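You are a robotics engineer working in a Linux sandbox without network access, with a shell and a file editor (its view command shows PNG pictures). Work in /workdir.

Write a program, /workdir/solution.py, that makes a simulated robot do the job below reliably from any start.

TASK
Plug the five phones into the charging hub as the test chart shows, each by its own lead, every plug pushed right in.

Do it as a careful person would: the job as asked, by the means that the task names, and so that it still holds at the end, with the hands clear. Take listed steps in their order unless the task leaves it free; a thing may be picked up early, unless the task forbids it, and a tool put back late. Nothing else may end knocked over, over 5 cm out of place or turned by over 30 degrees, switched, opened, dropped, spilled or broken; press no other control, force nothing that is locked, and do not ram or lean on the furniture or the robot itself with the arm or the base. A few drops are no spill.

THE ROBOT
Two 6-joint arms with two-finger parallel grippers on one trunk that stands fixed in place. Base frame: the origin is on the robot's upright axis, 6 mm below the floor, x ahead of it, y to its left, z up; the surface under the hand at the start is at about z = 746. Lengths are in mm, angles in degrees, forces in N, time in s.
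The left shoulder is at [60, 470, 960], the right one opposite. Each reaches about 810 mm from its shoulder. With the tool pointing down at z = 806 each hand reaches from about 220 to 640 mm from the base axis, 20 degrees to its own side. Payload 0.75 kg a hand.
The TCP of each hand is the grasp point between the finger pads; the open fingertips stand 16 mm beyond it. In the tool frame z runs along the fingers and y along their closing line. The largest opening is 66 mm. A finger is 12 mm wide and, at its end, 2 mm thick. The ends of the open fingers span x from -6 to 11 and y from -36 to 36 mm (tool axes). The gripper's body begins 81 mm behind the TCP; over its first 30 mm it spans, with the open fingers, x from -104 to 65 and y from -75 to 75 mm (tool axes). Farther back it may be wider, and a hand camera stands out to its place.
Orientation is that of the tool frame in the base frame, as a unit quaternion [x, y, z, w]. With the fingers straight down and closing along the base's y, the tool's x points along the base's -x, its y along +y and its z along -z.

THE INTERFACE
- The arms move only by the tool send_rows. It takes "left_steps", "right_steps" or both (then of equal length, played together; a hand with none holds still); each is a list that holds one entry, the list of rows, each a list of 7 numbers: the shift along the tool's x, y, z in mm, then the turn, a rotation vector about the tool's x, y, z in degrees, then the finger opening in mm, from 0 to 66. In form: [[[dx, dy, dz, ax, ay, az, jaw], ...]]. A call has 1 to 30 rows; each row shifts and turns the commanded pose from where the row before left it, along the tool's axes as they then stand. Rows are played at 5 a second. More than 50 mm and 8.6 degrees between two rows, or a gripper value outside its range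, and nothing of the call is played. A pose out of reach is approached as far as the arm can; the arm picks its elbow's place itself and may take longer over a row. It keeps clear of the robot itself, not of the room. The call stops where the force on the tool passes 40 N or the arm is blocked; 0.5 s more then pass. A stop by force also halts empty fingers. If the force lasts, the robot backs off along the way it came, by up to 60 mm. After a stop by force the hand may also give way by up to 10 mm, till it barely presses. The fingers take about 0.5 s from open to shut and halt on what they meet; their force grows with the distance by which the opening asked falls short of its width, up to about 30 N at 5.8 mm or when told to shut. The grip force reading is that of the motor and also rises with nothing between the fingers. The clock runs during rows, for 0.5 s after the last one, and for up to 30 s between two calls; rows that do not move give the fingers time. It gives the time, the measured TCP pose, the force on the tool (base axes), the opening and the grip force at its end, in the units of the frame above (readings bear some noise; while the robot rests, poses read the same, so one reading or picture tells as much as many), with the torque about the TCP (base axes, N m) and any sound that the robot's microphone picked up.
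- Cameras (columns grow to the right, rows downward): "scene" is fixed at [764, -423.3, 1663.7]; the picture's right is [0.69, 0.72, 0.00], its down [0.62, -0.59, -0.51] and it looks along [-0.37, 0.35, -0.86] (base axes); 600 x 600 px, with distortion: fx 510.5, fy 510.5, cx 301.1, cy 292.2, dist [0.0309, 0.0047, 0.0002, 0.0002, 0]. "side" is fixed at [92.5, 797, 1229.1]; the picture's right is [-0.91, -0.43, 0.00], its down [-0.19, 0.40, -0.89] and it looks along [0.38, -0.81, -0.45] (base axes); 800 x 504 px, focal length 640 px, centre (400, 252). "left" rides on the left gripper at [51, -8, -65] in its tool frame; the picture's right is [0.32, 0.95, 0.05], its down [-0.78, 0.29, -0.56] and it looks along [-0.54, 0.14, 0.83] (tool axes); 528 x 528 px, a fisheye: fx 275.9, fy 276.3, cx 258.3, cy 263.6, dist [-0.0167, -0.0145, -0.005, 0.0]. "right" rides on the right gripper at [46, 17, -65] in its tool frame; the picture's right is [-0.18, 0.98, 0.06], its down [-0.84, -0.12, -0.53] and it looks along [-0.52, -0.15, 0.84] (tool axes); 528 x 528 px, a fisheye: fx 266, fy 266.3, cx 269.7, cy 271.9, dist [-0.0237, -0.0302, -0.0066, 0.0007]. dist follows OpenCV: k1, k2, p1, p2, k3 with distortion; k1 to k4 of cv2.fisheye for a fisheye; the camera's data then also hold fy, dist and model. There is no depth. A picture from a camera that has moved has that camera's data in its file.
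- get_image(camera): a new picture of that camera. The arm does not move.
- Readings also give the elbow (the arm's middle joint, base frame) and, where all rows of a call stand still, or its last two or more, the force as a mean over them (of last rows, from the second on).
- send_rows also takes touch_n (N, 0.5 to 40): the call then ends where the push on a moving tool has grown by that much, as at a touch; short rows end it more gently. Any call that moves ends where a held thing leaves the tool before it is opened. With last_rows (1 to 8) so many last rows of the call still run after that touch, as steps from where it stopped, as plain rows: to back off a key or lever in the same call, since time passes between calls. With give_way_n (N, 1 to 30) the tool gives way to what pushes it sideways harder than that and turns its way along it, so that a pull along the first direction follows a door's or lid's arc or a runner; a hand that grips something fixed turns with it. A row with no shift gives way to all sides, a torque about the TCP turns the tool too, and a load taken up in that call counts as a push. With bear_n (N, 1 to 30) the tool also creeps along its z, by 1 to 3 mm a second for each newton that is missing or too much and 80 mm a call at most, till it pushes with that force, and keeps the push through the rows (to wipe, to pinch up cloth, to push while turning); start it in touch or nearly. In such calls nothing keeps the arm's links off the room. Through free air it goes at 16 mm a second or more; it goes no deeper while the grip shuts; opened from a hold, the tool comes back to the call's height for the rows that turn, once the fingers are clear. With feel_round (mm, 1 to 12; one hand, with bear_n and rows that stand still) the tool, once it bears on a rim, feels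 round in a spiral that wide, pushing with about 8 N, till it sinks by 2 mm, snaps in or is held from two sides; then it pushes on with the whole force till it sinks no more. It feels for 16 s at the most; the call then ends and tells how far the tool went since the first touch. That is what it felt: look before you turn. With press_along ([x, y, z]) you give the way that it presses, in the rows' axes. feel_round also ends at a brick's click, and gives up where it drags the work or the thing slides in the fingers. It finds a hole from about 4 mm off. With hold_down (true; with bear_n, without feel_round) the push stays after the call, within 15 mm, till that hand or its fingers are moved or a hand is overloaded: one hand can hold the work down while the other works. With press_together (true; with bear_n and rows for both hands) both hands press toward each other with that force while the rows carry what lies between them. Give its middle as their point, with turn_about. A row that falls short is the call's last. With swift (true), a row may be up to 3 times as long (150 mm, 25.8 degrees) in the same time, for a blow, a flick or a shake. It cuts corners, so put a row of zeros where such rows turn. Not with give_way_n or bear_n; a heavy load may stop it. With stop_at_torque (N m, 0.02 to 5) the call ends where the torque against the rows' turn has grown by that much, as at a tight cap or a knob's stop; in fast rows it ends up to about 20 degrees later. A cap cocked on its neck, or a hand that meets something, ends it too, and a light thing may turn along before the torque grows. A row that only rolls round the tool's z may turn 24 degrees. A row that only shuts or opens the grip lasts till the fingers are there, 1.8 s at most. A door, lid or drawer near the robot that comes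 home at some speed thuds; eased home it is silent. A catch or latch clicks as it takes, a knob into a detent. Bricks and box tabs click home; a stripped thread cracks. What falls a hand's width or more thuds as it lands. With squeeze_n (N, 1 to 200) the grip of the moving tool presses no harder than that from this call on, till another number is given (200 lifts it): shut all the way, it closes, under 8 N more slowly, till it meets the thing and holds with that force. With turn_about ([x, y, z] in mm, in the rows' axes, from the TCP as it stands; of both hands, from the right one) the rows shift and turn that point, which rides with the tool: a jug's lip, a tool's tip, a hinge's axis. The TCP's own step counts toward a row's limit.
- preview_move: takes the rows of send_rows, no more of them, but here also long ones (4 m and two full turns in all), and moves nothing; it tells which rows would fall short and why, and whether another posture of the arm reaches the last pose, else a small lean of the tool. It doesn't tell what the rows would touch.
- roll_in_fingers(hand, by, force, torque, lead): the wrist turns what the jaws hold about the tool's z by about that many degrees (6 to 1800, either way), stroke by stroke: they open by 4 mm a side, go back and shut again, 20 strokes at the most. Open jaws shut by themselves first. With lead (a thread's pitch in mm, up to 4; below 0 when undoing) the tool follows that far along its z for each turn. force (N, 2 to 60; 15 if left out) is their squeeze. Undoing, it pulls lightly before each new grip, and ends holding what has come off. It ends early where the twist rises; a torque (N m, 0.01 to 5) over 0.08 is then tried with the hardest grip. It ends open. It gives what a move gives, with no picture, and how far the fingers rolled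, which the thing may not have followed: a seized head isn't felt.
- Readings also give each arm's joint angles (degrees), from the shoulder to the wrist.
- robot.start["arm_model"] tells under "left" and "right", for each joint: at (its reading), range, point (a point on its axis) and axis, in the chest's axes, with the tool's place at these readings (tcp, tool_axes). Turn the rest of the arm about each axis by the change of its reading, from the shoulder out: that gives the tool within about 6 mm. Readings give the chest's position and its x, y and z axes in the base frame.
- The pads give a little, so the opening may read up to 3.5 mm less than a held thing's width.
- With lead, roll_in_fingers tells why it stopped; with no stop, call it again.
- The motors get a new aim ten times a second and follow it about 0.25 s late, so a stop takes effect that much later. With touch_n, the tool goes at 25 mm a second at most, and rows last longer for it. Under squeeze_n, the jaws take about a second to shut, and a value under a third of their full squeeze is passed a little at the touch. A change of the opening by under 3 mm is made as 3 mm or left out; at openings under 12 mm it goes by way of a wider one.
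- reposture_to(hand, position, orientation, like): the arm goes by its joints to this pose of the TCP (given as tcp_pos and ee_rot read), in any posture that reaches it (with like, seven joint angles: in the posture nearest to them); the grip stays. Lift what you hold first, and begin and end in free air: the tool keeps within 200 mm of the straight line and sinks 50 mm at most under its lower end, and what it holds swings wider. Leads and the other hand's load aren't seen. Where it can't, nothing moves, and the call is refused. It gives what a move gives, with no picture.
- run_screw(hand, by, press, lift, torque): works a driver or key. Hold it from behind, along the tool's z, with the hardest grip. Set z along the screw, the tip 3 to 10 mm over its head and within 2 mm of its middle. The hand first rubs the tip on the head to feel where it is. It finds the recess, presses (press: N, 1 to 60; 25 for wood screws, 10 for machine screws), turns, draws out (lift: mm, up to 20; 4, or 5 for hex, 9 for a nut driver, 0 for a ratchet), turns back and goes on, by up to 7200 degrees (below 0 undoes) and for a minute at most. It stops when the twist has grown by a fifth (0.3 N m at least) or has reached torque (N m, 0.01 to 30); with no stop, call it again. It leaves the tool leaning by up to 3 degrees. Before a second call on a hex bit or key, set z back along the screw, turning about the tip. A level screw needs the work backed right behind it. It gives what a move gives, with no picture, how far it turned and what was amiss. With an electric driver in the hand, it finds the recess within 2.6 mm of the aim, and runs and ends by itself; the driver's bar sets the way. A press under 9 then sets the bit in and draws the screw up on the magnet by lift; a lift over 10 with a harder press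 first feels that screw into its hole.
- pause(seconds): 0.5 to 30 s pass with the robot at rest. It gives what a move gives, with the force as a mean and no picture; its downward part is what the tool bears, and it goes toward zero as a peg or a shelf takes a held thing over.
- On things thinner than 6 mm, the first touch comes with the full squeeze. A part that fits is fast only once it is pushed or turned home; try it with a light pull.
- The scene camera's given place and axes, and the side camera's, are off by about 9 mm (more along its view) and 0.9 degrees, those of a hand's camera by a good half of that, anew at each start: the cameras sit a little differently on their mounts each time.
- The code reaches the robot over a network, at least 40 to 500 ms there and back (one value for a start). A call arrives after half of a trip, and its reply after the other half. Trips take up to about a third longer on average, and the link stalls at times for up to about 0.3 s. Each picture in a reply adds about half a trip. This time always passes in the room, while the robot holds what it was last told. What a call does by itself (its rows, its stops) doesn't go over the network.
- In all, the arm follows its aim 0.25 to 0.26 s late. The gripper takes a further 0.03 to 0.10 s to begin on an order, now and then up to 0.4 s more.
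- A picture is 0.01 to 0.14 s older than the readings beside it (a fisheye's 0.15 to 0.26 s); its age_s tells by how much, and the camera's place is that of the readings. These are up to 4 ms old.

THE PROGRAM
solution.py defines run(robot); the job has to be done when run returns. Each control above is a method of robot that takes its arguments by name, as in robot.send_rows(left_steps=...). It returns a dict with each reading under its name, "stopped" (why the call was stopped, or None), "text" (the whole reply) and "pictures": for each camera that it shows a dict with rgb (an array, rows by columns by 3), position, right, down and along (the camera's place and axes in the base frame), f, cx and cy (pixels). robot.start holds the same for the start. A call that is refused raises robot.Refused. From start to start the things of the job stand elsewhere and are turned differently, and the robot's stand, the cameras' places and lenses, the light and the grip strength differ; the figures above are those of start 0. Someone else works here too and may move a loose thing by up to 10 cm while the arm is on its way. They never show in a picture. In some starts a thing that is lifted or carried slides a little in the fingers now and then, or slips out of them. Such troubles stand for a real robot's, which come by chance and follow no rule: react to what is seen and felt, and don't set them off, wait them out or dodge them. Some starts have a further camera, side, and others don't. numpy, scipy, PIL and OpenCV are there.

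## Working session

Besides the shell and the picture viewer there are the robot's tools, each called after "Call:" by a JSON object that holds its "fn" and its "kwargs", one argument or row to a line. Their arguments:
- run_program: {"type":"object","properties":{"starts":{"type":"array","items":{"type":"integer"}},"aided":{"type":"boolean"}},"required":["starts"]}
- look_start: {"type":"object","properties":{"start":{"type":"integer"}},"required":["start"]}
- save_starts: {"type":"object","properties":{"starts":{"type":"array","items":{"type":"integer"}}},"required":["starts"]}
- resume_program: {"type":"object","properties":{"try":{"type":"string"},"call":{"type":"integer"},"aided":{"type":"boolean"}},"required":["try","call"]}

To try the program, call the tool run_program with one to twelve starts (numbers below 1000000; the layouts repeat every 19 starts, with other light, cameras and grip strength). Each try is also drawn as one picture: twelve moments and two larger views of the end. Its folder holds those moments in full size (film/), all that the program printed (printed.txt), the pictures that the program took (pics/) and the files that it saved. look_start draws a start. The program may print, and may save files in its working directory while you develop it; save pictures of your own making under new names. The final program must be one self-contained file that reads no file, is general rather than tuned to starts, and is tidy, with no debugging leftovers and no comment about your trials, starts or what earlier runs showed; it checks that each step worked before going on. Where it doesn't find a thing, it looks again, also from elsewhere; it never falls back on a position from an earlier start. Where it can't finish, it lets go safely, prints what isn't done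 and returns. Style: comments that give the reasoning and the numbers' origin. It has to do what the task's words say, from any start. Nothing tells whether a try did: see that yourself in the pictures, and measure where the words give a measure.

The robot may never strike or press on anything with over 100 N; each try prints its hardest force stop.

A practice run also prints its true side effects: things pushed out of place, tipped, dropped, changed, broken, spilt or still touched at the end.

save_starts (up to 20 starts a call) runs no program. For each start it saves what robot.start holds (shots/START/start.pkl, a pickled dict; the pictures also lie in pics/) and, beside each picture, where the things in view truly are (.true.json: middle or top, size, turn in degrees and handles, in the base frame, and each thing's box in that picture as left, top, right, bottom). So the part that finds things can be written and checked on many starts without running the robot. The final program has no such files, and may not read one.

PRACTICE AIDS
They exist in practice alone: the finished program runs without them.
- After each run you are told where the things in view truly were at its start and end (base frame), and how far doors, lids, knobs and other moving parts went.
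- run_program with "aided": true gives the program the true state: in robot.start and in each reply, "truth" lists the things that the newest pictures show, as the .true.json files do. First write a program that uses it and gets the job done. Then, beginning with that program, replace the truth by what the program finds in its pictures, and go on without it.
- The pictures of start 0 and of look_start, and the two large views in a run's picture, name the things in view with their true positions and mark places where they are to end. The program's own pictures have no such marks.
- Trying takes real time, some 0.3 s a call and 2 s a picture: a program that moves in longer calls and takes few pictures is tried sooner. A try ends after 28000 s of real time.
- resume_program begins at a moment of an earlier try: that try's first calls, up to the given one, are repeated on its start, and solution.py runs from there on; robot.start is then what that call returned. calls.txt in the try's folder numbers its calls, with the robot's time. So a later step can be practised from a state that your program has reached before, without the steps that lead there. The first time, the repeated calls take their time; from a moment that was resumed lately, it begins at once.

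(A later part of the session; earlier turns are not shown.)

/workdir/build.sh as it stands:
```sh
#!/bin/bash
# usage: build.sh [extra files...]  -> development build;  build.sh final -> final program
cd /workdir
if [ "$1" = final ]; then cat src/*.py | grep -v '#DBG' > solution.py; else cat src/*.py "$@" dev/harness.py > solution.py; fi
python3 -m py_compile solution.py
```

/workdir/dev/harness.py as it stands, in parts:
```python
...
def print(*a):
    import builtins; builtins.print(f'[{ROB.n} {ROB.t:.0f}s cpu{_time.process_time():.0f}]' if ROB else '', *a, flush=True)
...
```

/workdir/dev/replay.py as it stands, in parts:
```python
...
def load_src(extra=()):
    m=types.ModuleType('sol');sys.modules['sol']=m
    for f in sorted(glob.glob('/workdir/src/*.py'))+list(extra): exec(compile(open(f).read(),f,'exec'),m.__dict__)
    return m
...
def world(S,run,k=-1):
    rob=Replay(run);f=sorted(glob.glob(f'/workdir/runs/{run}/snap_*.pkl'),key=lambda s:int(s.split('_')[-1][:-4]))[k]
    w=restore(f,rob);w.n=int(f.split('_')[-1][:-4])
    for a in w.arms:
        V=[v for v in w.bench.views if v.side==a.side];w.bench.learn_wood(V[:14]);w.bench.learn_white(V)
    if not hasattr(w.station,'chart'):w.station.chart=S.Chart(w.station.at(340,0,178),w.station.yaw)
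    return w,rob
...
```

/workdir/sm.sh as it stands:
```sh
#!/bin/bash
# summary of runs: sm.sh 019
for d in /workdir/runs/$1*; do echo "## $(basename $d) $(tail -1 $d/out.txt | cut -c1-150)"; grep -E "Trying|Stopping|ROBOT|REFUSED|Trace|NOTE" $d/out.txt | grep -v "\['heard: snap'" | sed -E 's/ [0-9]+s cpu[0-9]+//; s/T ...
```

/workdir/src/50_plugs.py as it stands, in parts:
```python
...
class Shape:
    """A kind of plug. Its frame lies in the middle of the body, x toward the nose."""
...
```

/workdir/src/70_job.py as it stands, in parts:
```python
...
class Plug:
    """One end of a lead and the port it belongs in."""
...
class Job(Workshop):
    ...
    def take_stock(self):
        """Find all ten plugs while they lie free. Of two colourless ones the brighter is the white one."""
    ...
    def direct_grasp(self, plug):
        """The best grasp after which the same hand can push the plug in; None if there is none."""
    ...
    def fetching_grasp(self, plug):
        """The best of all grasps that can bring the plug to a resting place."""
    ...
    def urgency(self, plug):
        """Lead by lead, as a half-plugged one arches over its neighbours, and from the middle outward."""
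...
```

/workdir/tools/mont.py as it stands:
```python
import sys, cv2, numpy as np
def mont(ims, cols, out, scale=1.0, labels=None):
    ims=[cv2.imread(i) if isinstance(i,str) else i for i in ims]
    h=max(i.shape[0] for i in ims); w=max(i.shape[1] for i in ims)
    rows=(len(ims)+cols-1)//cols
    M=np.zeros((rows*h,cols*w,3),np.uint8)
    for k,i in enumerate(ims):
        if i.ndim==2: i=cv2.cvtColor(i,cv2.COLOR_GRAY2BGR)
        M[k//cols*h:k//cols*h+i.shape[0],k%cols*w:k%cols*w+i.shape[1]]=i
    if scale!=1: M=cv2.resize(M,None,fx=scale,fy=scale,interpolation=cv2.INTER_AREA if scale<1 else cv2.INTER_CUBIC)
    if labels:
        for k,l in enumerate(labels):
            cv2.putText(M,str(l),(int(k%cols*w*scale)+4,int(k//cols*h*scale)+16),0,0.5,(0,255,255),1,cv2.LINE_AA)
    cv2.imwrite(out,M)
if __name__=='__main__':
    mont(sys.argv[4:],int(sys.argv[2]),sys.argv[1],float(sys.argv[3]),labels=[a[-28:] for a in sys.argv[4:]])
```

```bash
cd /workdir && cat src/50_plugs.py src/60_looking.py
```

```text
# ---------------------------------------------------------------- plugs

# Length, width, height and edge radius of a plug's body, metal nose and strain relief, measured in pictures
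# where its sockets stood PLUG_PITCH apart. A plug is made to the scale of its sockets.
PLUG_PARTS = {"wide": np.array([[26.7, 16.35, 8.6, 1.1], [9.2, 12.4, 4.5, 0.3], [8.2, 5.7, 5.7, 2.85]]),
              "slim": np.array([[23.9, 12.3, 6.7, 1.1], [6.8, 8.6, 2.6, 0.5], [8.2, 5.7, 5.7, 2.85]])}
PLUG_PITCH = {"wide": 55.7, "slim": 84.5}
CABLE = 3.5         # its thickness
LYING = 4.0         # height of a lying plug's middle
# White and grey differ only in brightness, so pictures are first sorted by hue alone.
HUES = {"red": "red", "blue": "blue", "yellow": "yellow", "white": "white", "grey": "white"}


class Shape:
    """A kind of plug. Its frame lies in the middle of the body, x toward the nose."""

    def __init__(self, ports):
        self.kind = ports[0].kind
        pitch = np.linalg.norm(ports[0].centre - ports[-1].centre) / 4
        body, nose, relief = PLUG_PARTS[self.kind] * pitch / PLUG_PITCH[self.kind]
        self.length, self.width, self.height = body[:3]
        self.nose = nose[0]
        self.tip = np.array([body[0] / 2 + nose[0], 0, 0])
        self.parts = [(np.array([x, 0, 0]), part[:3], part[3]) for x, part in
                      ((0, body), ((body[0] + nose[0]) / 2, nose), (-(body[0] + relief[0]) / 2, relief))]

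    def corners(self):
        """Of body, relief, the first 14 mm of cable (too stiff to bend much), nose, and as much room ahead of it."""
        body, nose, relief = (middle + CORNERS * (size - 0.4 * radius * np.array([0, 1, 1]))
                              for middle, size, radius in self.parts)
        cable = [relief[:, 0].min() - 7, 0, 0] + CORNERS * [14, CABLE, CABLE]
        return np.array([body, relief, cable, nose, self.tip + [5, 0, 0] + CORNERS * [10, CABLE, CABLE]])

    def edges(self, eye):
        """Runs of three points, about 4 mm long, on the edges that face the eye; and the part each is on."""
        runs, owners = [], []
        for part, (middle, size, radius) in enumerate(self.parts):
            half = size / 2 - radius
            for k, *signs in itertools.product(range(3), (-1, 1), (-1, 1)):
                others = [axis for axis in range(3) if axis != k]
                facing = (eye - middle)[others] * signs - half[others]
                if facing.max() > 0 and half[k] > 1:
                    count = max(1, round(half[k] / 2))
                    # A rounded edge shows as a line along its middle, or where the sight line grazes it.
                    outward = unit(np.ones(2) if facing.min() > 0 else np.abs(facing[::-1]))
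                    points = np.empty((3 * count, 3))
                    points[:, k] = np.linspace(-half[k], half[k], 3 * count + 2)[1:-1]
                    points[:, others] = (half[others] + radius * outward) * signs
                    runs.extend((points + middle).reshape(-1, 3, 3))
                    owners += [part] * count
        return np.array(runs), np.array(owners)


def hue_maps(rgb, lens, **nearby):
    """For wood and for each hue of lead, how surely each pixel has it; `nearby` gives colours seen on the spot."""
    def tint(colour):
        return ((colour + 3) / (colour.sum(-1, keepdims=True) + 9)).astype(np.float32)

    colours = {hue: lens.white * LEAD_COLOURS[hue] for hue in HUES.values()} | {"wood": lens.wood} | nearby
    seen = tint(rgb)
    off = {hue: np.linalg.norm(seen - tint(colour), axis=-1) for hue, colour in colours.items()}
    likeness = np.exp(-np.array(list(off.values())) / 0.015)
    lit = rgb.max(-1) > 0.25 * lens.wood.max()
    maps = dict(zip(colours, likeness / (likeness.sum(0) + np.float32(1e-30)) * lit))
    # Blurred together, blue and wood look white.
    halo = maps["white"] * cv2.dilate(maps["blue"], np.ones((5, 5))) * cv2.dilate(maps["wood"], np.ones((5, 5)))
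    maps["white"] -= halo
    bluish = off["blue"] < 1.5 * off["wood"]        # being darker, blue shows less in an even blend
    maps["blue"] += halo * bluish
    maps["wood"] += halo * ~bluish
    return maps


# How well a plug's outline fits a picture (shared over joint area), and how the plug lies then.
Fit = collections.namedtuple("Fit", "overlap centre yaw")


class Sighting:
    """Something plug-like on the bench, as one picture shows it, with the best fit of each kind of plug."""

    def __init__(self, fits, shade):
        self.fits, self.shade = fits, shade
        self.overlap, self.centre = max(fits.values(), key=lambda fit: fit.overlap)[:2]


class Plan:
    """One picture laid out on the bench at a millimetre a cell, sorted by hue."""

    HALF = 42               # half the side of a plug's stencil
    EDGE = HALF + 5         # and of the patch that it is slid over

    def __init__(self, view, centre, reach, solids):
        self.view = view
        reach += self.EDGE
        self.points = plane_grid(centre, -np.eye(3)[1], np.eye(3)[0], reach, reach, 1.0)
        pixels = view.project(self.points).astype(np.float32)
        self.rgb = cv2.remap(blur(view.rgb.astype(np.float32), 0.7), pixels, None, cv2.INTER_LINEAR)
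        line = view.eye - self.points
        steep = np.linalg.norm(line, axis=-1) < 2.6 * line[..., 2]
        self.free = cv2.remap(view.unblocked(1), pixels, None, cv2.INTER_NEAREST) * steep
        for corners in solids:
            cv2.fillConvexPoly(self.free, cv2.convexHull(self.cells(corners).astype(np.int32)), 0)
        self.maps = {hue: share * self.free for hue, share in hue_maps(self.rgb, view.lens).items()}
        self.known = sum(self.maps.values())

    def cells(self, points):
        """(column, row) at which points appear."""
        eye, first = self.view.eye, self.points[0, 0]
        spots = eye + (points - eye) * (eye[2] - first[2]) / np.maximum(eye[2] - points[..., 2:], 2.0)
        return (first - spots)[..., 1::-1]

    def stencils(self, shape, spot, yaw, on_side):
        """Where a plug lying there shows its colour, where its nose, and the fringe round it."""
        middle = spot + UP * ((shape.width if on_side else shape.height) / 2 - LYING)
        corners = middle + shape.corners @ (heading(yaw) @ turn([on_side * np.pi / 2, 0, 0])).T
        canvas, layers = np.zeros((4 * (2 * self.HALF + 1),) * 2, np.uint8), []
        for outline in 4 * (self.cells(corners) - self.cells(spot) + self.HALF) + 2:
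            cv2.fillConvexPoly(canvas, cv2.convexHull(outline.astype(np.int32)), 255)
            layers.append(canvas.copy())
        colour, whole, ahead = (cv2.resize(layer, None, fx=0.25, fy=0.25, interpolation=cv2.INTER_AREA) / np.float32(255)
                                for layer in layers[2:])
        return colour, whole - colour, cv2.dilate(ahead, cv2.getStructuringElement(cv2.MORPH_ELLIPSE, (11, 11))) - whole

    def sighting(self, shapes, hue, row, column):
        """Fit each kind of plug, flat and on its narrow side, to the blob at this cell."""
        near, around, core = (np.s_[row - half:row + half + 1, column - half:column + half + 1] for half in (self.EDGE, 24, 2))
        # Sheen and shadow shift the colours, so the blob is cut out again by its own and that of the wood round it.
        wood = self.rgb[around][self.maps["wood"][around] > 0.5]
        wood = np.percentile(wood, 60, axis=0) if len(wood) > 100 else self.view.lens.wood
        colour = np.median(self.rgb[core], (0, 1))
        maps = hue_maps(self.rgb[near], self.view.lens, wood=wood, **{hue: colour})
        own, metal, spot = maps[hue] * self.free[near], maps["white"] * self.free[near], self.points[row, column]
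        # What is hidden may be more of the same thing, so it counts half against the plug's ending there.
        beyond = own + (1 - self.known[near]) / 2

        def fit(shape, yaw, on_side):
            body, nose, fringe = self.stencils(shape, spot, yaw, on_side)
            hit, tipped, spilt = (cv2.matchTemplate(image, stencil, cv2.TM_CCORR) for image, stencil in (
                (own, body), (metal, nose), (beyond, fringe if hue == "white" else fringe + nose)))
            place, overlap, _ = peak((hit + tipped / 2) / (body.sum() + nose.sum() / 2 + spilt)) or (np.full(2, 5), 0.0, 0.0)
            return Fit(overlap - 0.03 * on_side, spot - np.r_[place - 5, 0], wrap(yaw))        # flat is likelier

        def best(fits):
            return max(fits, key=lambda one: one.overlap)

        rough = best(fit(shapes[1], yaw, False) for yaw in np.radians(range(0, 360, 15))).yaw
        fits = {}
        for shape in shapes:
            tried = []
            for on_side in (False, True):
                found = best(fit(shape, rough + way + step, on_side) for way in (0, np.pi) for step in np.radians([-9, 0, 9]))
                for step in np.radians([4, 2, 1]):
                    found = best([found, fit(shape, found.yaw - step, on_side), fit(shape, found.yaw + step, on_side)])
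                tried.append(found)
            fits[shape] = best(tried)
        # The wood lies in the same light as the plug, so this ratio tells white from grey.
        return Sighting(fits, (colour[1] + 1) / wood[1])

    def sightings(self, shapes, hue):
        """Plugs in this picture: spots of a lead's hue, thicker than its cable, that a plug's outline fits."""
        thick = blur(self.maps[hue], 3.5) - 0.5 * blur(self.maps[hue], 14.0)
        thick = blur(thick * (thick > 0.44), 5.0)
        spots = (thick == cv2.dilate(thick, np.ones((13, 13)))) & (thick > 0.1)
        spots &= cv2.blur(self.maps["wood"], (51, 51)) > 0.25
        inner = np.s_[self.EDGE:-self.EDGE, self.EDGE:-self.EDGE]
        found = [self.sighting(shapes, hue, row, column) for row, column in np.argwhere(spots[inner]) + self.EDGE]
        return [one for one in found if one.overlap > 0.5 and not any(
            other.overlap > one.overlap and np.linalg.norm(other.centre - one.centre) < 9 for other in found)]


def hidden(points, eye, corners):
    """Which points the convex solid with these corners hides from the eye."""
    planes = ConvexHull(corners).equations
    outside, slope = planes[:, :3] @ eye + planes[:, 3], (points - eye) @ planes[:, :3].T + 1e-12
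    crossing = -outside / slope
    return np.where(slope < 0, crossing, 0).max(-1) < np.minimum(np.where(slope > 0, crossing, 1).min(-1), 1)


class Hold:
    """A plug between an arm's fingers: its middle and axes in the tool frame."""

    # How far it may sit from where it was meant to: along, across, up (mm); roll, pitch, yaw. The pads fix
    # three of these; in their own plane it can slide and pivot.
    PLAY = np.r_[1.5, 0.5, 0.8, np.radians([2.0, 2.5, 1.5])]

    def __init__(self, arm, shape, centre, axes):
        self.arm, self.shape, self.centre, self.axes = arm, shape, centre, axes

    @property
    def tip(self):
        return self.centre + self.axes @ self.shape.tip

    def tool_pose(self, centre, axes):
        """Where the tool has to be for the plug to have this pose."""
        R = axes @ self.axes.T
        return centre - R @ self.centre, R

    def at_port(self, port, tip):
        """The tool's pose with the plug in line with a port and its tip at this place of the port's frame."""
        return self.tool_pose(port.centre + port.axes @ (tip - self.shape.tip), port.axes)

    def changed(self, change):
        return Hold(self.arm, self.shape, self.centre + self.axes @ change[:3], self.axes @ turn(change[3:]))

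    def agreement(self, view, hue, sigma):
        """A function that rates small changes of this pose: contrast across the edges, and an even top of the right hue."""
        eye, eye_axes = view.chain.mount()
        shape, own_eye = self.shape, (eye - self.centre) @ self.axes

        def behind_fingers(points):
            return np.any([hidden(self.centre + points @ self.axes.T, eye, (FINGER + [0, view.width / 2, 0]) * [1, sense, 1])
                           for sense in (1, -1)], 0)

        def pixels(points, changes):
            points = changes[:, None, :3] + points @ Rotation.from_rotvec(-changes[:, 3:]).as_matrix()
            return view.lens.project((points - own_eye) @ (self.axes.T @ eye_axes)).astype(np.float32)

        runs, owners = shape.edges(own_eye)
        covered = behind_fingers(runs)
        for part, corners in zip((0, 2, -1), shape.corners):
            covered |= hidden(runs, own_eye, corners) & (owners != part)[:, None]
        runs = runs[covered.sum(1) < 2].reshape(-1, 3)
        top = plane_grid(UP * shape.height / 2, *np.eye(3)[:2], shape.length / 2 - 4, shape.width / 2 - 3, 1.5).reshape(-1, 3)
        top = top[~behind_fingers(top)]
        if len(runs) < 18 or len(top) < 10:
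            return lambda changes: np.full(len(changes), -10.0)
        rgb = blur(view.rgb.astype(np.float32), sigma)
        slopes = [cv2.Scharr(rgb, -1, *axis, scale=1 / 32) for axis in ((1, 0), (0, 1))]
        flaws = 0.5 * np.sqrt(np.linalg.norm(slopes, axis=(0, 3))) + 3 * (1 - blur(hue, sigma))

        def rate(changes):
            on_edges = pixels(runs, changes)
            gx, gy = (cv2.remap(slope, on_edges, None, cv2.INTER_CUBIC).reshape(len(changes), -1, 3, 3).mean(2) for slope in slopes)
            along = on_edges[:, 2::3] - on_edges[:, ::3]
            length = np.linalg.norm(along, axis=-1) + 1e-6
            contrast = np.linalg.norm(gx * along[..., 1:] - gy * along[..., :1], axis=-1) / length
            # The square root lets faint edges count beside strong ones.
            return (np.average(np.sqrt(contrast), axis=1, weights=length)
                    - cv2.remap(flaws, pixels(top, changes), None, cv2.INTER_LINEAR, borderValue=5).mean(1))

        return rate

    def measured(self, view, hue):
        """The hold that the picture shows, and how clear its edges are.

        Random poses are tried and drawn in round the best of them (the cross-entropy method), first on a blurred
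        picture, and starting from several pitches in case the plug has pivoted.
        """
        chance, results = np.random.default_rng(0), []
        rgb = blur(view.rgb.astype(np.float32), 0.7)
        hue = hue_maps(rgb, view.lens)[hue] * np.clip(5 * rgb.max(-1) / np.float32(view.lens.white.max()) - 1, 0, 1)
        for pitch, width in ((0, 0.7), (0, 2.0), (-0.25, 2.0), (0.25, 2.0)):
            total = np.array([0, 0, 0, 0, pitch, 0.0])
            for sigma, spread in ((1.2 * width, [width, 0.7, width, 0.7, width, 0.7]), (0.7, 0.5)):
                rate = self.changed(total).agreement(view, hue, sigma)
                mean, covariance = np.zeros(6), np.diag((self.PLAY * spread) ** 2)
                for _ in range(10):
                    changes = chance.multivariate_normal(mean, covariance, 200)
                    score = rate(changes) - 0.02 * np.log1p(((total + changes) / self.PLAY) ** 2).sum(1)
                    best = changes[np.argsort(-score)[:30]]
                    mean, covariance = best.mean(0), 0.75 * np.cov(best.T) + 0.25 * covariance
                total = total + mean
            results.append((score.max(), total))
        clarity, total = max(results, key=lambda result: result[0])
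        print('fit', [round(float(r[0]), 2) for r in results], total[:3], np.degrees(total[3:]))  #DBG
        return self.changed(total), clarity


# ---------------------------------------------------------------- moving about and looking

# The hand's outermost parts in the tool frame, from the task's figures: fingertips, rails, brackets, camera.
HAND = np.array([[x, sense * y, z] for sense in (1, -1) for x, y, z in
                 [(-104, 25, -81), (65, 35, -81), (30, 75, -81), (-30, 75, -81), (55, 25, -62)]], float)

# Calibration postures of the left hand (x, y, height over the bench, yaw, lean, roll); the right one mirrors
# them. They turn every joint widely, yet stay high above the near half of the bench, where nothing tall stands.
SURVEY = [(340, 200, 240, 0, 0, 0), (360, 300, 230, 0, -10, 0), (380, 430, 210, -20, -10, -10),
          (480, 470, 190, -40, 0, 0), (520, 480, 180, -10, 12, 10), (500, 370, 170, 20, 15, 0),
          (470, 310, 170, 45, -5, -10), (420, 330, 150, 30, -20, 10), (400, 400, 120, 0, -25, -15),
          (370, 260, 130, -30, -10, 15), (360, 150, 150, -50, 0, 0), (370, 60, 170, -20, -10, 0),
          (380, 20, 200, 0, 10, 0), (440, 130, 200, 0, 10, 0)]


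class Workshop:
    """Both arms and what is known of the place. Only one hand is out at a time; the other waits aloft."""

    def __init__(self, robot):
        self.arms = [Arm(robot, "left"), Arm(robot, "right")]
        self.bench = Bench(self.arms)
        self.station = None

    def clearance(self, p, R, jaw):
        """Least distance of the fingers from the station, and of the rest of the hand from station and bench."""
        finger = FINGER[:8] + [0, jaw / 2, 0]
        finger = np.concatenate([finger[:4] + share * (finger[4:] - finger[:4]) for share in (0, 0.33, 0.67, 1)])
        fingers, body = p + np.r_[finger, finger * [1, -1, 1]] @ R.T, p + HAND @ R.T
        return min(self.station.clearance(np.r_[fingers, body]), body[:, 2].min() - self.bench.z - 8)

    def park(self, arm):
        home = np.array([330, arm.sign * 430, self.bench.z + 290])
        if np.linalg.norm(arm.p - home) > 30:
            above = np.r_[arm.p[:2], max(arm.p[2], self.bench.z + 120)]
            arm.follow(arm.path([above, home - 10 * UP, home], tool_axes(0, 0), step=40))

    def travel(self, arm, p, R, height=0.0, by=(), step=30.0, jaw=None):
        """Rise, cross (by way of the points `by`) and descend, as low as keeps the hand clear of the station."""
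        for other in self.arms:
            if other is not arm:
                self.park(other)
        if jaw is not None:
            arm.jaw = float(jaw)
        jaw = arm.jaw or arm.width
        wanted = min(12.0, self.clearance(p, R, jaw) - 4, self.clearance(arm.p, arm.R, jaw) - 4)
        for lift in (0, 25, 50, 80, 120):
            top = max(arm.p[2], p[2], self.bench.z + height) + lift
            path = arm.path([np.r_[point[:2], top] for point in (arm.p, *by, p)] + [p], R, step)
            if all(self.clearance(*arm.chain.true_pose(q), jaw) > wanted for q in path):
                return arm.follow(path)
        raise Trouble(f"the {arm.side} hand has no clear way to {np.round(p)}")

    def look_at(self, target, distance, slant, yaws, leans, arms=None):
        """Picture of a point from the first pose within reach; None if there is none.

        The point is to lie `distance` from the camera and `slant` degrees ahead of the fingers' direction:
        at 30 it shows between the fingertips, below that in the free half of the picture.
        """
        nearest = sorted(arms or self.arms, key=lambda arm: np.linalg.norm(arm.chain.points[1] - target))
        for lean, yaw, arm in itertools.product(leans, yaws, nearest):
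            eye, R = arm.chain.mount()[0], tool_axes(yaw, np.radians(lean))
            ray = unit(np.array([-np.sin(np.radians(slant)), -eye[1] / 130, np.cos(np.radians(slant))]))
            p = target - R @ (eye + distance * ray)
            if arm.chain.room(p, R) > 3 and self.clearance(p, R, JAW_OPEN) > 10 and p[2] > self.bench.z + 40:
                self.travel(arm, p, R, height=100)
                if arm.jaw < JAW_OPEN:
                    arm.grip(JAW_OPEN)
                return arm.look()
        return None

    def calibrate(self):
        for arm in self.arms:
            arm.regain()
            self.park(arm)
        for arm in self.arms:
            views = []
            for x, y, height, yaw, lean, roll in SURVEY:
                arm.move([x, arm.sign * y, self.bench.z + height],
                         tool_axes(*np.radians([arm.sign * yaw, lean, arm.sign * roll])))
                views.append(arm.look())
            self.park(arm)
            self.bench.learn_wood(views)
            self.bench.learn_white(views)
            for view in views:
                self.bench.add(view)
        if not any(self.bench.calibrate() < 0.3 for _ in range(3)):
            raise Trouble("the hand cameras could not be calibrated on the bench")

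    def find_station(self):
        """From the calibration views; failing that, from a further row of views along the bench."""
        views = list(self.bench.views)
        for y in (60, 180, 300, None):
            try:
                self.station = Station(views, self.bench.z)
                return
            except Trouble:
                if y is None:
                    raise
            for arm in self.arms:
                arm.move([430, arm.sign * y, self.bench.z + 240], tool_axes(0, 0))
                views.append(arm.look())
                self.park(arm)

    def add_views(self, views):
        """Tie further views into the calibration, which also gives each its own exact pose."""
        views = [view for view in views if view]
        for view in views:
            self.bench.add(view)
        self.bench.link(views, 4)
        self.bench.adjust([2, 0.6, 0.3])
        return views

    def view_port(self, port, swing, distance=140, arms=None):
        yaws = port.yaw + np.radians(swing + np.array([0, 10, -10]))
        return self.look_at(port.centre, distance, 33, yaws, (15, 22, 30), arms)

    def map_ports(self):
        """Each hand looks at the three phones and three hub ports on its side; then at any still unsure."""
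        station, views = self.station, []
        for arm, order in zip(self.arms, (1, -1)):
            for k, port in enumerate(station.phones[::order][:3] + station.hub[::order][2::-1]):
                views.append(self.view_port(port, -arm.sign * (20 if k % 2 == 0 else 0), arms=[arm]))
        views = self.add_views(views)
        for reach in ([12, 7], [4, 3]):
            for port in station.hub + station.phones:
                port.triangulate(views, reach)
            station.settle()
        for port in station.hub + station.phones:
            if len(port.sightings) < 3:
                self.remap_port(port, views)
        station.settle()
        for arm in self.arms:
            self.bench.learn_white([view for view in self.bench.views if view.side == arm.side])

    def remap_port(self, port, views=()):
        views = list(views)
        for swing, distance in ((18, 140), (-18, 140), (0, 130), (30, 160), (-30, 160)):
            views += self.add_views([self.view_port(port, swing, distance)])
            if port.triangulate(views, [6, 4]):
                return
        raise Trouble(f"{port.name} was not found")

    def read_wiring(self):
        """(lead colour, hub port, phone port) for each line of the chart, once two pictures of it agree."""
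        station, readings = self.station, {}
        phones = read_phone_colours(station)
        if phones is None:
            raise Trouble("the phones' colours could not be told apart")
        for y in (0, -75, 60, -35, -125, 110, -175, 160):
            view = self.look_at(station.at(290, y, 170), 380, 55, station.yaw + np.radians([0, 10, -10, 20, -20]), (25, 30))
            reading = view and read_chart(view, station.chart)
            if reading:
                readings[view], icon = reading
                for earlier, lines in readings.items():
                    if lines == readings[view] and np.linalg.norm(earlier.eye - view.eye) > 40:
                        station.chart = locate_chart(earlier, view, icon, station.chart)
                        print('chart', station.local(station.chart.icon), np.degrees([station.chart.yaw, station.yaw]), station.origin)  #DBG
                        return [(lead, port, station.phones[phones.index(phone)])
                                for (lead, phone), port in zip(lines, station.hub)]
        raise Trouble("the chart could not be read")
```

```bash
cd /workdir && cat dev/harness.py dev/exp_w.py dev/pics.py; sed -n 1,200p dev/replay.py
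```

```text
# ---- development harness
import pickle as _pk, sys as _sys, time as _time, types as _types, traceback as _tb, os as _os
np.set_printoptions(suppress=True, linewidth=200, precision=2)
_mod = _types.ModuleType('sol'); _sys.modules['sol'] = _mod
for _k, _v in list(globals().items()):
    if isinstance(_v, type) and _v.__module__ == __name__: _v.__module__ = 'sol'; setattr(_mod, _k, _v)
class _Rob:
    def __init__(s, r):
        s.r = r; s.start = r.start; s.Refused = r.Refused; s.f = open('log.pkl', 'wb'); _pk.dump(('start', {}, dict(r.start)), s.f); s.n = 0; s.t = 0; s.truth = {t['name']: t for t in r.start.get('truth') or []}
    def __getattr__(s, k):
        def call(**kw):
            s.n += 1
            try: o = getattr(s.r, k)(**kw)
            except s.Refused as e:
                print('REFUSED', k, e); _pk.dump((k, kw, str(e)), s.f); raise
            s.t = o.get('time_s', s.t)
            for t in o.get('truth') or []: s.truth[t['name']] = t
            ex = [l for l in o['text'].split('\n') if not l.startswith(('time_s', 'left_', 'right_', 'chest', 'left joints', 'right joints', 'head pan', 'taken', 'stops so far'))]
            if ex and k != 'preview_move': print('   ROBOT:', ex)
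            o2 = dict(o); o2['pictures'] = {c: {a: b for a, b in p.items() if a != 'rgb'} for c, p in o['pictures'].items()}
            for c, p in o['pictures'].items(): o2['pictures'][c]['png'] = cv2.imencode('.png', p['rgb'], [cv2.IMWRITE_PNG_COMPRESSION, 1])[1]
            _pk.dump((k, kw, o2), s.f); s.f.flush()
            return o
        return call
ROB = None
def print(*a):
    import builtins; builtins.print(f'[{ROB.n} {ROB.t:.0f}s cpu{_time.process_time():.0f}]' if ROB else '', *a, flush=True)
class _P(_pk.Pickler):
    def persistent_id(s, o): return 'rob' if o is ROB else None
class _U(_pk.Unpickler):
    def persistent_load(s, i): return ROB
def snapshot(o):
    with open(f'snap_{ROB.n}.pkl', 'wb') as f: _P(f).dump(o)
    print('snapshot', ROB.n)
def restore(p): return _U(open(p, 'rb')).load()
_run = run
def run(robot):
    global ROB
    _sys.stdout = open('out.txt', 'w', buffering=1); ROB = _Rob(robot)
    try: _run(ROB)
    except BaseException: print(_tb.format_exc()); _sys.stderr.write('CRASH ' + _tb.format_exc()[-300:])

def xpress(arm, p, R, point, wrenches, lead):
    q = arm.chain.true_solve(p, R, arm.q)
    J = arm.chain.jacobian(arm.q + arm.chain.errors[ZEROS], arm.p + arm.R @ point)
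    J[:3] /= 1000
    orders = [arm.q + np.clip(q - arm.q + lead + J.T @ w / STIFFNESS, -0.12, 0.12) for w in wrenches]
    arm.play([(arm.order + orders[0]) / 2] + orders)

def xpush(self, port, across):
    hold, arm = self.hold, self.hold.arm
    lead = arm.order - arm.q
    idle = arm.force.copy(); t0 = np.array(arm.reply[arm.side + '_torque'])
    def go(name, ws):
        b = self.tip_in(port)
        xpress(arm, *hold.at_port(port, b if b[0] > 1.7 else [2.5, *across]), hold.tip, [np.r_[port.axes @ w[:3], port.axes @ w[3:]] for w in np.array(ws, float)], lead)
        print('  xp', name, self.tip_in(port), (arm.force - idle) @ port.axes, (arm.reply[arm.side + '_torque'] - t0) @ port.axes, np.degrees(turn_vector(arm.R @ hold.axes @ port.axes.T)))
        return 'snap' in arm.reply['text']
    go('0', [[0] * 6] * 3)
    for f in (3, 6, 10):
        go(f, [[f, 0, 0, 0, 0, 0]] * 3)
    for f in (13, 17, 21):
        base = np.array([f, 0, 0, 0, 0, 0.])
        if go(f, [base] * 3): go('end', [base * 1.2] * 3); return True
        for k, amp in ((5, 0.5), (4, 0.5), (3, 0.4), (2, 6), (1, 4)):
            e = np.eye(6)[k] * amp
            if go(f'd{k}', [base + e] * 2 + [base - e] * 2 + [base] * 3): go('end', [base * 1.2] * 3); return True
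    return False

def run(robot):
    Job.push = xpush
    job = restore('/workdir/runs/019_start10/snap_253.pkl')
    for name in ('wide blue', 'slim blue', 'slim white', 'slim grey'):
        plug = [p for p in job.plugs if name in p.name][0]
        print('=====', plug.name)
        job.connect(plug)
# usage: pics.py cols scale crop run n n n run n n ...
from replay import *
cols,sc,crop=int(sys.argv[1]),float(sys.argv[2]),int(sys.argv[3])
ims=[];lab=[]
for a in sys.argv[4:]:
    if 'start' in a:L=load_log(a);run=a;continue
    ns=[int(a)] if '-' not in a else [n for n in range(int(a.split('-')[0]),min(len(L),int(a.split('-')[1])+1)) if L[n][0]=='get_image']
    for n in ns:
        k,kw,o=L[n];p=unpack(o)['pictures'][kw['camera']];im=p['rgb'][:,:,::-1].copy()
        if kw['camera'] in('left','right'):
            im=cv2.rotate(im,cv2.ROTATE_180);im=im[264-crop:264+crop,264-crop:264+crop]
        ims.append(np.clip(255*(im/255.)**0.75,0,255).astype(np.uint8));lab.append(f'{run.replace("start","")}:{n}')
mont(ims,cols,'/workdir/v/a.png',sc,lab)
import os
os.environ['OMP_NUM_THREADS']=os.environ['OPENBLAS_NUM_THREADS']='1'
import pickle,glob,sys,types,cv2,numpy as np
sys.path.insert(0,'/workdir/tools')
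from mont import mont
np.set_printoptions(suppress=True,linewidth=200,precision=2)
def load_src(extra=()):
    m=types.ModuleType('sol');sys.modules['sol']=m
    for f in sorted(glob.glob('/workdir/src/*.py'))+list(extra): exec(compile(open(f).read(),f,'exec'),m.__dict__)
    return m
def load_log(run):
    L=[];f=open(f'/workdir/runs/{run}/log.pkl','rb')
    while True:
        try:L.append(pickle.load(f))
        except Exception:return L
def unpack(o):
    o=dict(o);o['pictures']={c:(dict(p,rgb=cv2.imdecode(p['png'],1)) if 'png' in p else p) for c,p in o['pictures'].items()};return o
class End(BaseException):pass
class Replay:
    class Refused(Exception):pass
    def __init__(s,run):s.L=load_log(run);s.start=s.L[0][2];s.n=0;s.truth={t['name']:t for t in s.start.get('truth') or []}
    def __getattr__(s,k):
        if k.startswith('__'):raise AttributeError(k)
        def call(**kw):
            s.n+=1
            if s.n>=len(s.L) or s.L[s.n][0]!=k:raise End(f'{s.n} {k}')
            if isinstance(s.L[s.n][2],str):raise s.Refused(s.L[s.n][2])
            for t in s.L[s.n][2].get('truth') or []:s.truth[t['name']]=t
            return unpack(s.L[s.n][2])
        return call
def views_of(S,rob,arms,lo=0,hi=10**9):
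    V=[]
    for n,(k,kw,o) in enumerate(rob.L[:hi+1]):
        if isinstance(o,str) or n==0:continue
        if 'left_tcp_pos' in o:last=o
        if k=='get_image' and kw['camera'] in('left','right') and n>=lo:
            a=arms[kw['camera']=='right'];a.take_reading(last);v=S.View(a,unpack(o)['pictures'][a.side]);v.n=n;v.truth=o.get('truth');V.append(v)
    return V
def save(o,p,rob):
    class P(pickle.Pickler):
        def persistent_id(s,x):return 'rob' if x is rob else None
    with open(p,'wb') as f:P(f).dump(o)
def restore(p,rob=None):
    class U(pickle.Unpickler):
        def persistent_load(s,i):return rob
    return U(open(p,'rb')).load()
def up(v):return cv2.rotate(v.rgb[:,:,::-1].copy(),cv2.ROTATE_180)
def world(S,run,k=-1):
    rob=Replay(run);f=sorted(glob.glob(f'/workdir/runs/{run}/snap_*.pkl'),key=lambda s:int(s.split('_')[-1][:-4]))[k]
    w=restore(f,rob);w.n=int(f.split('_')[-1][:-4])
    for a in w.arms:
        V=[v for v in w.bench.views if v.side==a.side];w.bench.learn_wood(V[:14]);w.bench.learn_white(V)
    if not hasattr(w.station,'chart'):w.station.chart=S.Chart(w.station.at(340,0,178),w.station.yaw)
    return w,rob
def gam(im):return np.clip(255*(np.clip(im,0,255)[:,:,::-1]/255.)**0.75,0,255).astype(np.uint8)
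def overlay(S,hold,v,sc=3,half=65):
    eye,ax=v.chain.mount();runs,own=hold.shape.edges((eye-hold.centre)@hold.axes)
    px=v.lens.project((hold.centre+runs@hold.axes.T-eye)@ax);c=v.lens.project((hold.centre-eye)@ax).round().astype(int)
    im=cv2.resize(gam(v.rgb[c[1]-half:c[1]+half,c[0]-half:c[0]+half]),None,fx=sc,fy=sc,interpolation=cv2.INTER_CUBIC)
    e=(eye-hold.centre)@hold.axes;hid=S.hidden(runs,e,hold.shape.corners[0])&(own!=0)[:,None]
    for p in px[~hid]:cv2.circle(im,tuple((((p-c+half+.5)*sc-.5)*16).astype(int)),10,(0,255,0),-1,cv2.LINE_AA,4)
    return cv2.rotate(im,cv2.ROTATE_180)
```

```bash
cd /workdir/dev && cat > t21.py <<'E'
from replay import *
import time
S=load_src(); S.snapshot=lambda o:None
for run in sys.argv[1:]:
    w,rob=world(S,run,0)
    for a in w.arms:a.snaps=0
    old=w.plugs; w.plugs=[]
    w.shapes=[S.Shape(w.station.hub),S.Shape(w.station.phones)]
    for a,b in zip(old[::2],old[1::2]):
        x=S.Plug(a.colour,w.shapes[0],a.port);y=S.Plug(a.colour,w.shapes[1],b.port);x.mate=y;y.mate=x;w.plugs+=[x,y]
    t=time.time();w.take_stock();print(time.time()-t)
    while True:
        o=[p for p in w.plugs if not p.seated]
        if not o:break
        p=max(o,key=w.urgency);t=time.time();g=w.direct_grasp(p)
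        if g is None: f=w.fetching_grasp(p)
        print(p.name,round(w.urgency(p),1),g and g[2].arm.side,round(time.time()-t,1));p.seated=True
E
python3 t21.py 019_start10 019_start2
```

```text
stock the wide red plug [607.45 386.39 743.2 ] 0.85 0.91
stock the slim red plug [668.78 339.77 743.2 ] 0.74 0.82
stock the wide blue plug [ 470.02 -199.14  743.2 ] 0.88 0.97
stock the slim blue plug [ 487.72 -237.3   743.2 ] 0.84 0.92
stock the wide yellow plug [400.18 547.13 743.2 ] 0.82 0.8
stock the slim yellow plug [372.75 449.85 743.2 ] 0.76 0.8
stock the wide white plug [395.39 248.56 743.2 ] 0.76 0.97
stock the slim white plug [424.27 199.81 743.2 ] 0.84 0.92
stock the wide grey plug [ 552.93 -322.24  743.2 ] 0.86 0.97
stock the slim grey plug [ 543.28 -363.34  743.2 ] 0.86 0.93
30.83629846572876
the wide blue plug 0.0 right 0.0
the slim blue plug 10.0 right 0.0
the slim yellow plug 1.1 left 0.1
the wide yellow plug 11.1 left 0.1
the slim white plug -1.1 left 0.1
the wide white plug 8.9 left 0.1
the wide grey plug -2.2 right 0.1
the slim grey plug 7.8 right 0.1
the slim red plug -2.2 left 0.0
the wide red plug 7.8 left 0.1
stock the wide red plug [575.71 317.23 744.71] 0.87 1.03
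stock the slim red plug [595.21 279.76 744.71] 0.8 0.99
stock the wide blue plug [ 431.24 -217.99  744.71] 0.89 1.02
stock the slim blue plug [ 472.92 -331.07  744.71] 0.86 0.97
stock the wide yellow plug [331.36 441.62 744.71] 0.8 0.91
stock the slim yellow plug [425.72 386.68 744.71] 0.76 0.91
stock the wide white plug [420.67 215.81 744.71] 0.89 1.15
stock the slim white plug [432.63 151.2  744.71] 0.86 1.04
stock the wide grey plug [ 659.84 -233.45  744.71] 0.83 1.1
stock the slim grey plug [ 649.02 -338.99  744.71] 0.79 0.95
28.12089252471924
the wide blue plug 0.0 right 0.1
the slim blue plug 10.0 right 0.1
the slim yellow plug 1.1 left 0.0
the wide yellow plug 11.1 None 1.4
the slim white plug -1.1 left 0.0
the wide white plug 8.9 left 0.1
the slim red plug -2.2 left 0.0
the wide red plug 7.8 left 0.1
the wide grey plug -2.2 right 0.0
the slim grey plug 7.8 right 0.1
```

```bash
cd /workdir && ./build.sh
```

```text
(no output)
```

Call:
{"fn": "run_program", "kwargs": {
  "starts": [21,29,19,23]
}}

```text
start 21: the program ran to its end; ended at 1513 s after 826 calls; force stops 0; side effects: none; picture: runs/021_start21/film.png
truly, at the start (base frame, mm): red test lead middle [473.0, 240.0, 741.0]; wide red plug middle [578.0, 315.0, 744.0], turned -64.0 degrees; slim red plug middle [595.0, 277.0, 743.0], turned -64.0 degrees; white test lead middle [301.0, 166.0, 741.0]; wide white plug middle [421.0, 215.0, 744.0], turned -83.0 degrees; slim white plug middle [432.0, 149.0, 743.0], turned -77.0 degrees; blue test lead middle [326.0, -291.0, 741.0]; wide blue plug middle [428.0, -220.0, 744.0], turned -98.0 degrees; slim blue plug middle [467.0, -333.0, 743.0], turned -100.0 degrees; yellow test lead middle [308.0, 315.0, 741.0];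 wide yellow plug middle [335.0, 443.0, 744.0], turned -37.0 degrees; slim yellow plug middle [428.0, 386.0, 743.0], turned -55.0 degrees; grey test lead middle [555.0, -356.0, 741.0]; slim grey plug middle [643.0, -343.0, 743.0], turned -18.0 degrees; pink phone middle [546.0, 161.0, 808.0], turned -84.0 degrees; black phone middle [555.0, 78.0, 808.0], turned -84.0 degrees
truly, at the end (base frame, mm): red test lead middle [332.0, 43.0, 759.0]; wide red plug middle [404.0, 90.0, 764.0], turned -84.0 degrees; slim red plug middle [473.0, 69.0, 807.0], turned -85.0 degrees; white test lead middle [353.0, 52.0, 761.0]; wide white plug middle [410.0, 34.0, 764.0], turned -84.0 degrees; slim white plug middle [464.0, 153.0, 807.0], turned -84.0 degrees; blue test lead middle [328.0, -111.0, 756.0]; wide blue plug middle [416.0, -22.0, 764.0], turned -84.0 degrees; slim blue plug middle [461.0, -97.0, 787.0], turned -74.0 degrees; yellow test lead middle [343.0, -45.0, 762.0]; wide yellow plug middle [422.0, -77.0, 764.0], turned -84.0 degrees; slim yellow plug middle [483.0, -14.0, 807.0], turned -84.0 degrees; grey test lead middle [333.0, -229.0, 744.0]; wide grey plug middle [428.0, -133.0, 764.0], turned -84.0 degrees; slim grey plug middle [471.0, -297.0, 743.0], turned -101.0 degrees; pink phone middle [546.0, 161.0, 808.0], turned -84.0 degrees

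start 29: the program ran to its end; ended at 196 s after 110 calls; force stops 0; side effects: none; picture: runs/021_start29/film.png
truly, at the start (base frame, mm): red test lead middle [511.0, 338.0, 740.0]; wide red plug middle [599.0, 396.0, 743.0], turned -66.0 degrees; slim red plug middle [659.0, 350.0, 742.0], turned -66.0 degrees; white test lead middle [319.0, 300.0, 742.0]; wide white plug middle [390.0, 254.0, 743.0], turned -92.0 degrees; slim white plug middle [417.0, 206.0, 742.0], turned -142.0 degrees; blue test lead middle [365.0, -265.0, 741.0]; wide blue plug middle [470.0, -191.0, 743.0], turned -64.0 degrees; slim blue plug middle [487.0, -230.0, 742.0], turned -65.0 degrees; yellow test lead middle [286.0, 574.0, 740.0]; wide yellow plug middle [390.0, 550.0, 743.0], turned -152.0 degrees; slim yellow plug middle [363.0, 454.0, 742.0], turned -172.0 degrees; grey test lead middle [426.0, -307.0, 741.0]; wide grey plug middle [555.0, -313.0, 743.0], turned -102.0 degrees; slim grey plug middle [545.0, -354.0, 742.0], turned -102.0 degrees; pink phone middle [585.0, 232.0, 806.0], turned -85.0 degrees
truly, at the end (base frame, mm): red test lead middle [511.0, 338.0, 740.0]; wide red plug middle [599.0, 396.0, 743.0], turned -66.0 degrees; slim red plug middle [659.0, 350.0, 742.0], turned -66.0 degrees; white test lead middle [319.0, 300.0, 742.0]; wide white plug middle [390.0, 254.0, 743.0], turned -92.0 degrees; slim white plug middle [417.0, 206.0, 742.0], turned -142.0 degrees; blue test lead middle [365.0, -265.0, 741.0]; wide blue plug middle [470.0, -191.0, 743.0], turned -64.0 degrees; slim blue plug middle [487.0, -230.0, 742.0], turned -65.0 degrees; yellow test lead middle [286.0, 574.0, 740.0]; wide yellow plug middle [390.0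, 550.0, 743.0], turned -152.0 degrees; slim yellow plug middle [363.0, 454.0, 742.0], turned -172.0 degrees; grey test lead middle [426.0, -307.0, 741.0]; wide grey plug middle [555.0, -313.0, 743.0], turned -102.0 degrees; slim grey plug middle [545.0, -354.0, 742.0], turned -102.0 degrees; pink phone middle [585.0, 232.0, 806.0], turned -85.0 degrees

start 19: the program ran to its end; ended at 158 s after 99 calls; force stops 0; side effects: none; picture: runs/021_start19/film.png
truly, at the start (base frame, mm): red test lead middle [470.0, 300.0, 749.0]; wide red plug middle [592.0, 390.0, 750.0], turned -76.0 degrees; slim red plug middle [546.0, 339.0, 750.0], turned -24.0 degrees; white test lead middle [299.0, 282.0, 751.0]; wide white plug middle [404.0, 209.0, 750.0], turned -137.0 degrees; slim white plug middle [379.0, 200.0, 750.0], turned -152.0 degrees; blue test lead middle [403.0, -213.0, 749.0]; wide blue plug middle [539.0, -276.0, 750.0], turned -122.0 degrees; slim blue plug middle [429.0, -325.0, 750.0], turned -165.0 degrees; yellow test lead middle [343.0, 326.0, 749.0]; wide yellow plug middle [398.0, 385.0, 750.0], turned -91.0 degrees; slim yellow plug middle [464.0, 407.0, 750.0], turned -70.0 degrees; grey test lead middle [608.0, -371.0, 748.0]; slim grey plug middle [724.0, -282.0, 750.0], turned -41.0 degrees; green phone middle [570.0, -40.0, 813.0], turned -84.0 degrees; pink phone middle [553.0, 121.0, 813.0], turned -84.0 degrees
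truly, at the end (base frame, mm): red test lead middle [470.0, 300.0, 749.0]; wide red plug middle [592.0, 390.0, 750.0], turned -76.0 degrees; slim red plug middle [546.0, 339.0, 750.0], turned -24.0 degrees; white test lead middle [299.0, 282.0, 751.0]; wide white plug middle [404.0, 209.0, 750.0], turned -137.0 degrees; slim white plug middle [379.0, 200.0, 750.0], turned -152.0 degrees; blue test lead middle [403.0, -213.0, 749.0]; wide blue plug middle [539.0, -276.0, 750.0], turned -122.0 degrees; slim blue plug middle [429.0, -325.0, 750.0], turned -165.0 degrees; yellow test lead middle [343.0, 326.0, 749.0]; wide yellow plug middle [398.0, 385.0, 750.0], turned -91.0 degrees; slim yellow plug middle [464.0, 407.0, 750.0], turned -70.0 degrees; grey test lead middle [608.0, -371.0, 748.0]; wide grey plug middle [649.0, -277.0, 750.0], turned -61.0 degrees; slim grey plug middle [724.0, -282.0, 750.0], turned -41.0 degrees; orange phone middle [587.0, -201.0, 813.0], turned -84.0 degrees

start 23: the program ran to its end; ended at 1426 s after 609 calls; force stops 1, the hardest at 41 N; side effects: none; picture: runs/021_start23/film.png
truly, at the start (base frame, mm): red test lead middle [549.0, 332.0, 747.0]; wide red plug middle [687.0, 364.0, 750.0], turned -82.0 degrees; slim red plug middle [630.0, 216.0, 749.0], turned -146.0 degrees; white test lead middle [414.0, 259.0, 747.0]; wide white plug middle [558.0, 257.0, 750.0], turned -125.0 degrees; slim white plug middle [481.0, 135.0, 749.0], turned -117.0 degrees; blue test lead middle [368.0, -234.0, 747.0]; wide blue plug middle [506.0, -289.0, 750.0], turned -126.0 degrees; slim blue plug middle [442.0, -291.0, 749.0], turned -126.0 degrees; yellow test lead middle [402.0, 429.0, 747.0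]; wide yellow plug middle [497.0, 445.0, 750.0], turned -62.0 degrees; slim yellow plug middle [542.0, 422.0, 749.0], turned -102.0 degrees; grey test lead middle [529.0, -360.0, 749.0]; wide grey plug middle [642.0, -322.0, 750.0], turned -128.0 degrees; slim grey plug middle [605.0, -369.0, 749.0], turned -134.0 degrees; purple phone middle [581.0, -142.0, 815.0], turned -94.0 degrees
truly, at the end (base frame, mm): red test lead middle [366.0, 23.0, 769.0]; wide red plug middle [445.0, 66.0, 771.0], turned -95.0 degrees; slim red plug middle [509.0, 33.0, 814.0], turned -94.0 degrees; white test lead middle [416.0, 9.0, 767.0]; wide white plug middle [441.0, 9.0, 770.0], turned -95.0 degrees; slim white plug middle [515.0, 116.0, 814.0], turned -93.0 degrees; blue test lead middle [366.0, -137.0, 763.0]; wide blue plug middle [437.0, -48.0, 770.0], turned -92.0 degrees; slim blue plug middle [498.0, -136.0, 814.0], turned -94.0 degrees; yellow test lead middle [365.0, -76.0, 766.0]; wide yellow plug middle [434.0, -104.0, 770.0], turned -93.0 degrees; slim yellow plug middle [503.0, -53.0, 814.0], turned -93.0 degrees; grey test lead middle [405.0, -247.0, 758.0]; wide grey plug middle [430.0, -160.0, 770.0], turned -95.0 degrees; slim grey plug middle [443.0, -208.0, 756.0], turned -128.0 degrees; orange phone middle [576.0, -227.0, 815.0], turned -94.0 degrees
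```

```bash
cd /workdir && ./sm.sh 021 30
```

```text
## 021_start19 [99 158s cpu14] Not plugged in: any lead.
[98] Stopping: hub port 1 was not found.
## 021_start21 [826 1513s cpu87] Not plugged in: the slim blue plug, the slim grey plug.
[152] the slim blue plug has shifted in the fingers.
[154] NOTE put down the slim blue plug [ 420.   -240.    744.82] -25 0 1.0
[171] the slim blue plug has shifted in the fingers.
[173] NOTE put down the slim blue plug [ 360.   -150.    744.82] 0 0 1.0
[218] NOTE put down the wide yellow plug [330.    60.   744.82] 25 0 1.0
[278] NOTE missed the slim white plug (0, 0) [ 0.78 -0.28 -0.72]
[288] NOTE missed the slim white plug (0, 0) [ 1.18 -0.03 -1.39]
[424] the slim grey plug has shifted in the fingers.
[426] NOTE put down the slim grey plug [ 450.   -300.    744.82] -25 0 1.0
[443] the slim grey plug has shifted in the fingers.
[445] NOTE put down the slim grey plug [ 450.   -300.    744.82] -25 0 1.0
[478] NOTE missed the slim blue plug (0, 0) [10.19 -4.07 -4.62]
[483] the slim blue plug has shifted in the fingers.
[486] there is no place to lay the slim blue plug down.
[531] the slim blue plug was not found.
[555] NOTE missed the slim grey plug (0, 0) [ 6.33 -4.62  0.86]
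[568] NOTE missed the slim grey plug (0, 0) [11.25 -1.62 -2.08]
[586] NOTE missed the slim grey plug (0, 1.2) [ 5.97 -4.27  1.61]
[601] NOTE missed the slim grey plug (0, -1.2) [12.01 -3.61 -4.41]
[616] NOTE missed the slim grey plug (1.4, 0) [11.29 -5.05  4.  ]
[628] NOTE missed the slim grey plug (-1.4, 0) [  9.51 -13.07   2.35]
[639] NOTE missed the slim grey plug (1.3, 1.8) [ 8.08 -4.62  4.26]
[650] NOTE missed the slim grey plug (-1.3, -1.8) [ 8.13 -6.2   0.08]
[655] the slim grey plug has shifted in the fingers.
[658] there is no place to lay the slim grey plug down.
[680] NOTE missed the slim grey plug (0, 0) [ 6.43 -4.63 -0.88]
[691] NOTE missed the slim grey plug (0, 0) [ 5.27 -4.31 -0.24]
[710] NOTE missed the slim grey plug (0, 1.2) [ 9.39 -4.83 -4.55]
[722] NOTE missed the slim grey plug (0, -1.2) [10.21 -7.5   2.07]
[734] NOTE missed the slim grey plug (1.4, 0) [10.36 -3.22  2.46]
## 021_start23 [609 1426s cpu85] Not plugged in: the slim grey plug.
[117] NOTE put down the wide blue plug [ 390.   -300.    750.47] -50 0 0.99
[191] NOTE put down the slim yellow plug [360.     0.   750.47] -25 0 1.0
[242] NOTE put down the wide yellow plug [360.    90.   750.47] 50 0 1.0
[344] NOTE put down the wide grey plug [ 540.   -330.    750.47] 25 0 1.0
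[367] NOTE missed the wide grey plug (0, 0) [ 0.47 -5.23 -5.41]
[400] the slim grey plug cannot be made out between the fingers.
[402] NOTE put down the slim grey plug [ 390.   -300.    750.47] -25 0 1.0
[435] NOTE missed the slim grey plug (0, 0) [ 53.71 -43.39  15.01]
[443] the slim grey plug cannot be made out between the fingers.
[445] NOTE put down the slim grey plug [ 420.   -270.    750.47] -50 0 1.0
[528] NOTE missed the slim grey plug (0, 0) [13.34 -7.61  3.4 ]
[542] NOTE missed the slim grey plug (0, 0) [19.67 -7.44  7.18]
[556] NOTE missed the slim grey plug (0, 1.2) [ 6.05 -5.18  2.05]
[571] NOTE missed the slim grey plug (0, -1.2) [ 7.06 -5.02 -0.15]
[576] the slim grey plug has shifted in the fingers.
[579] there is no place to lay the slim grey plug down.
[586]    ROBOT: ['stopped in row 5 (right hand): the force on the tool passed its limit at 41 N (the readings are from a
[587] the right arm was stopped (stopped in row 5 (right hand): the force on the tool passed its limit at 41 N (the read
## 021_start29 [110 196s cpu16] Not plugged in: any lead.
[109] Stopping: hub port 5 was not found.
```

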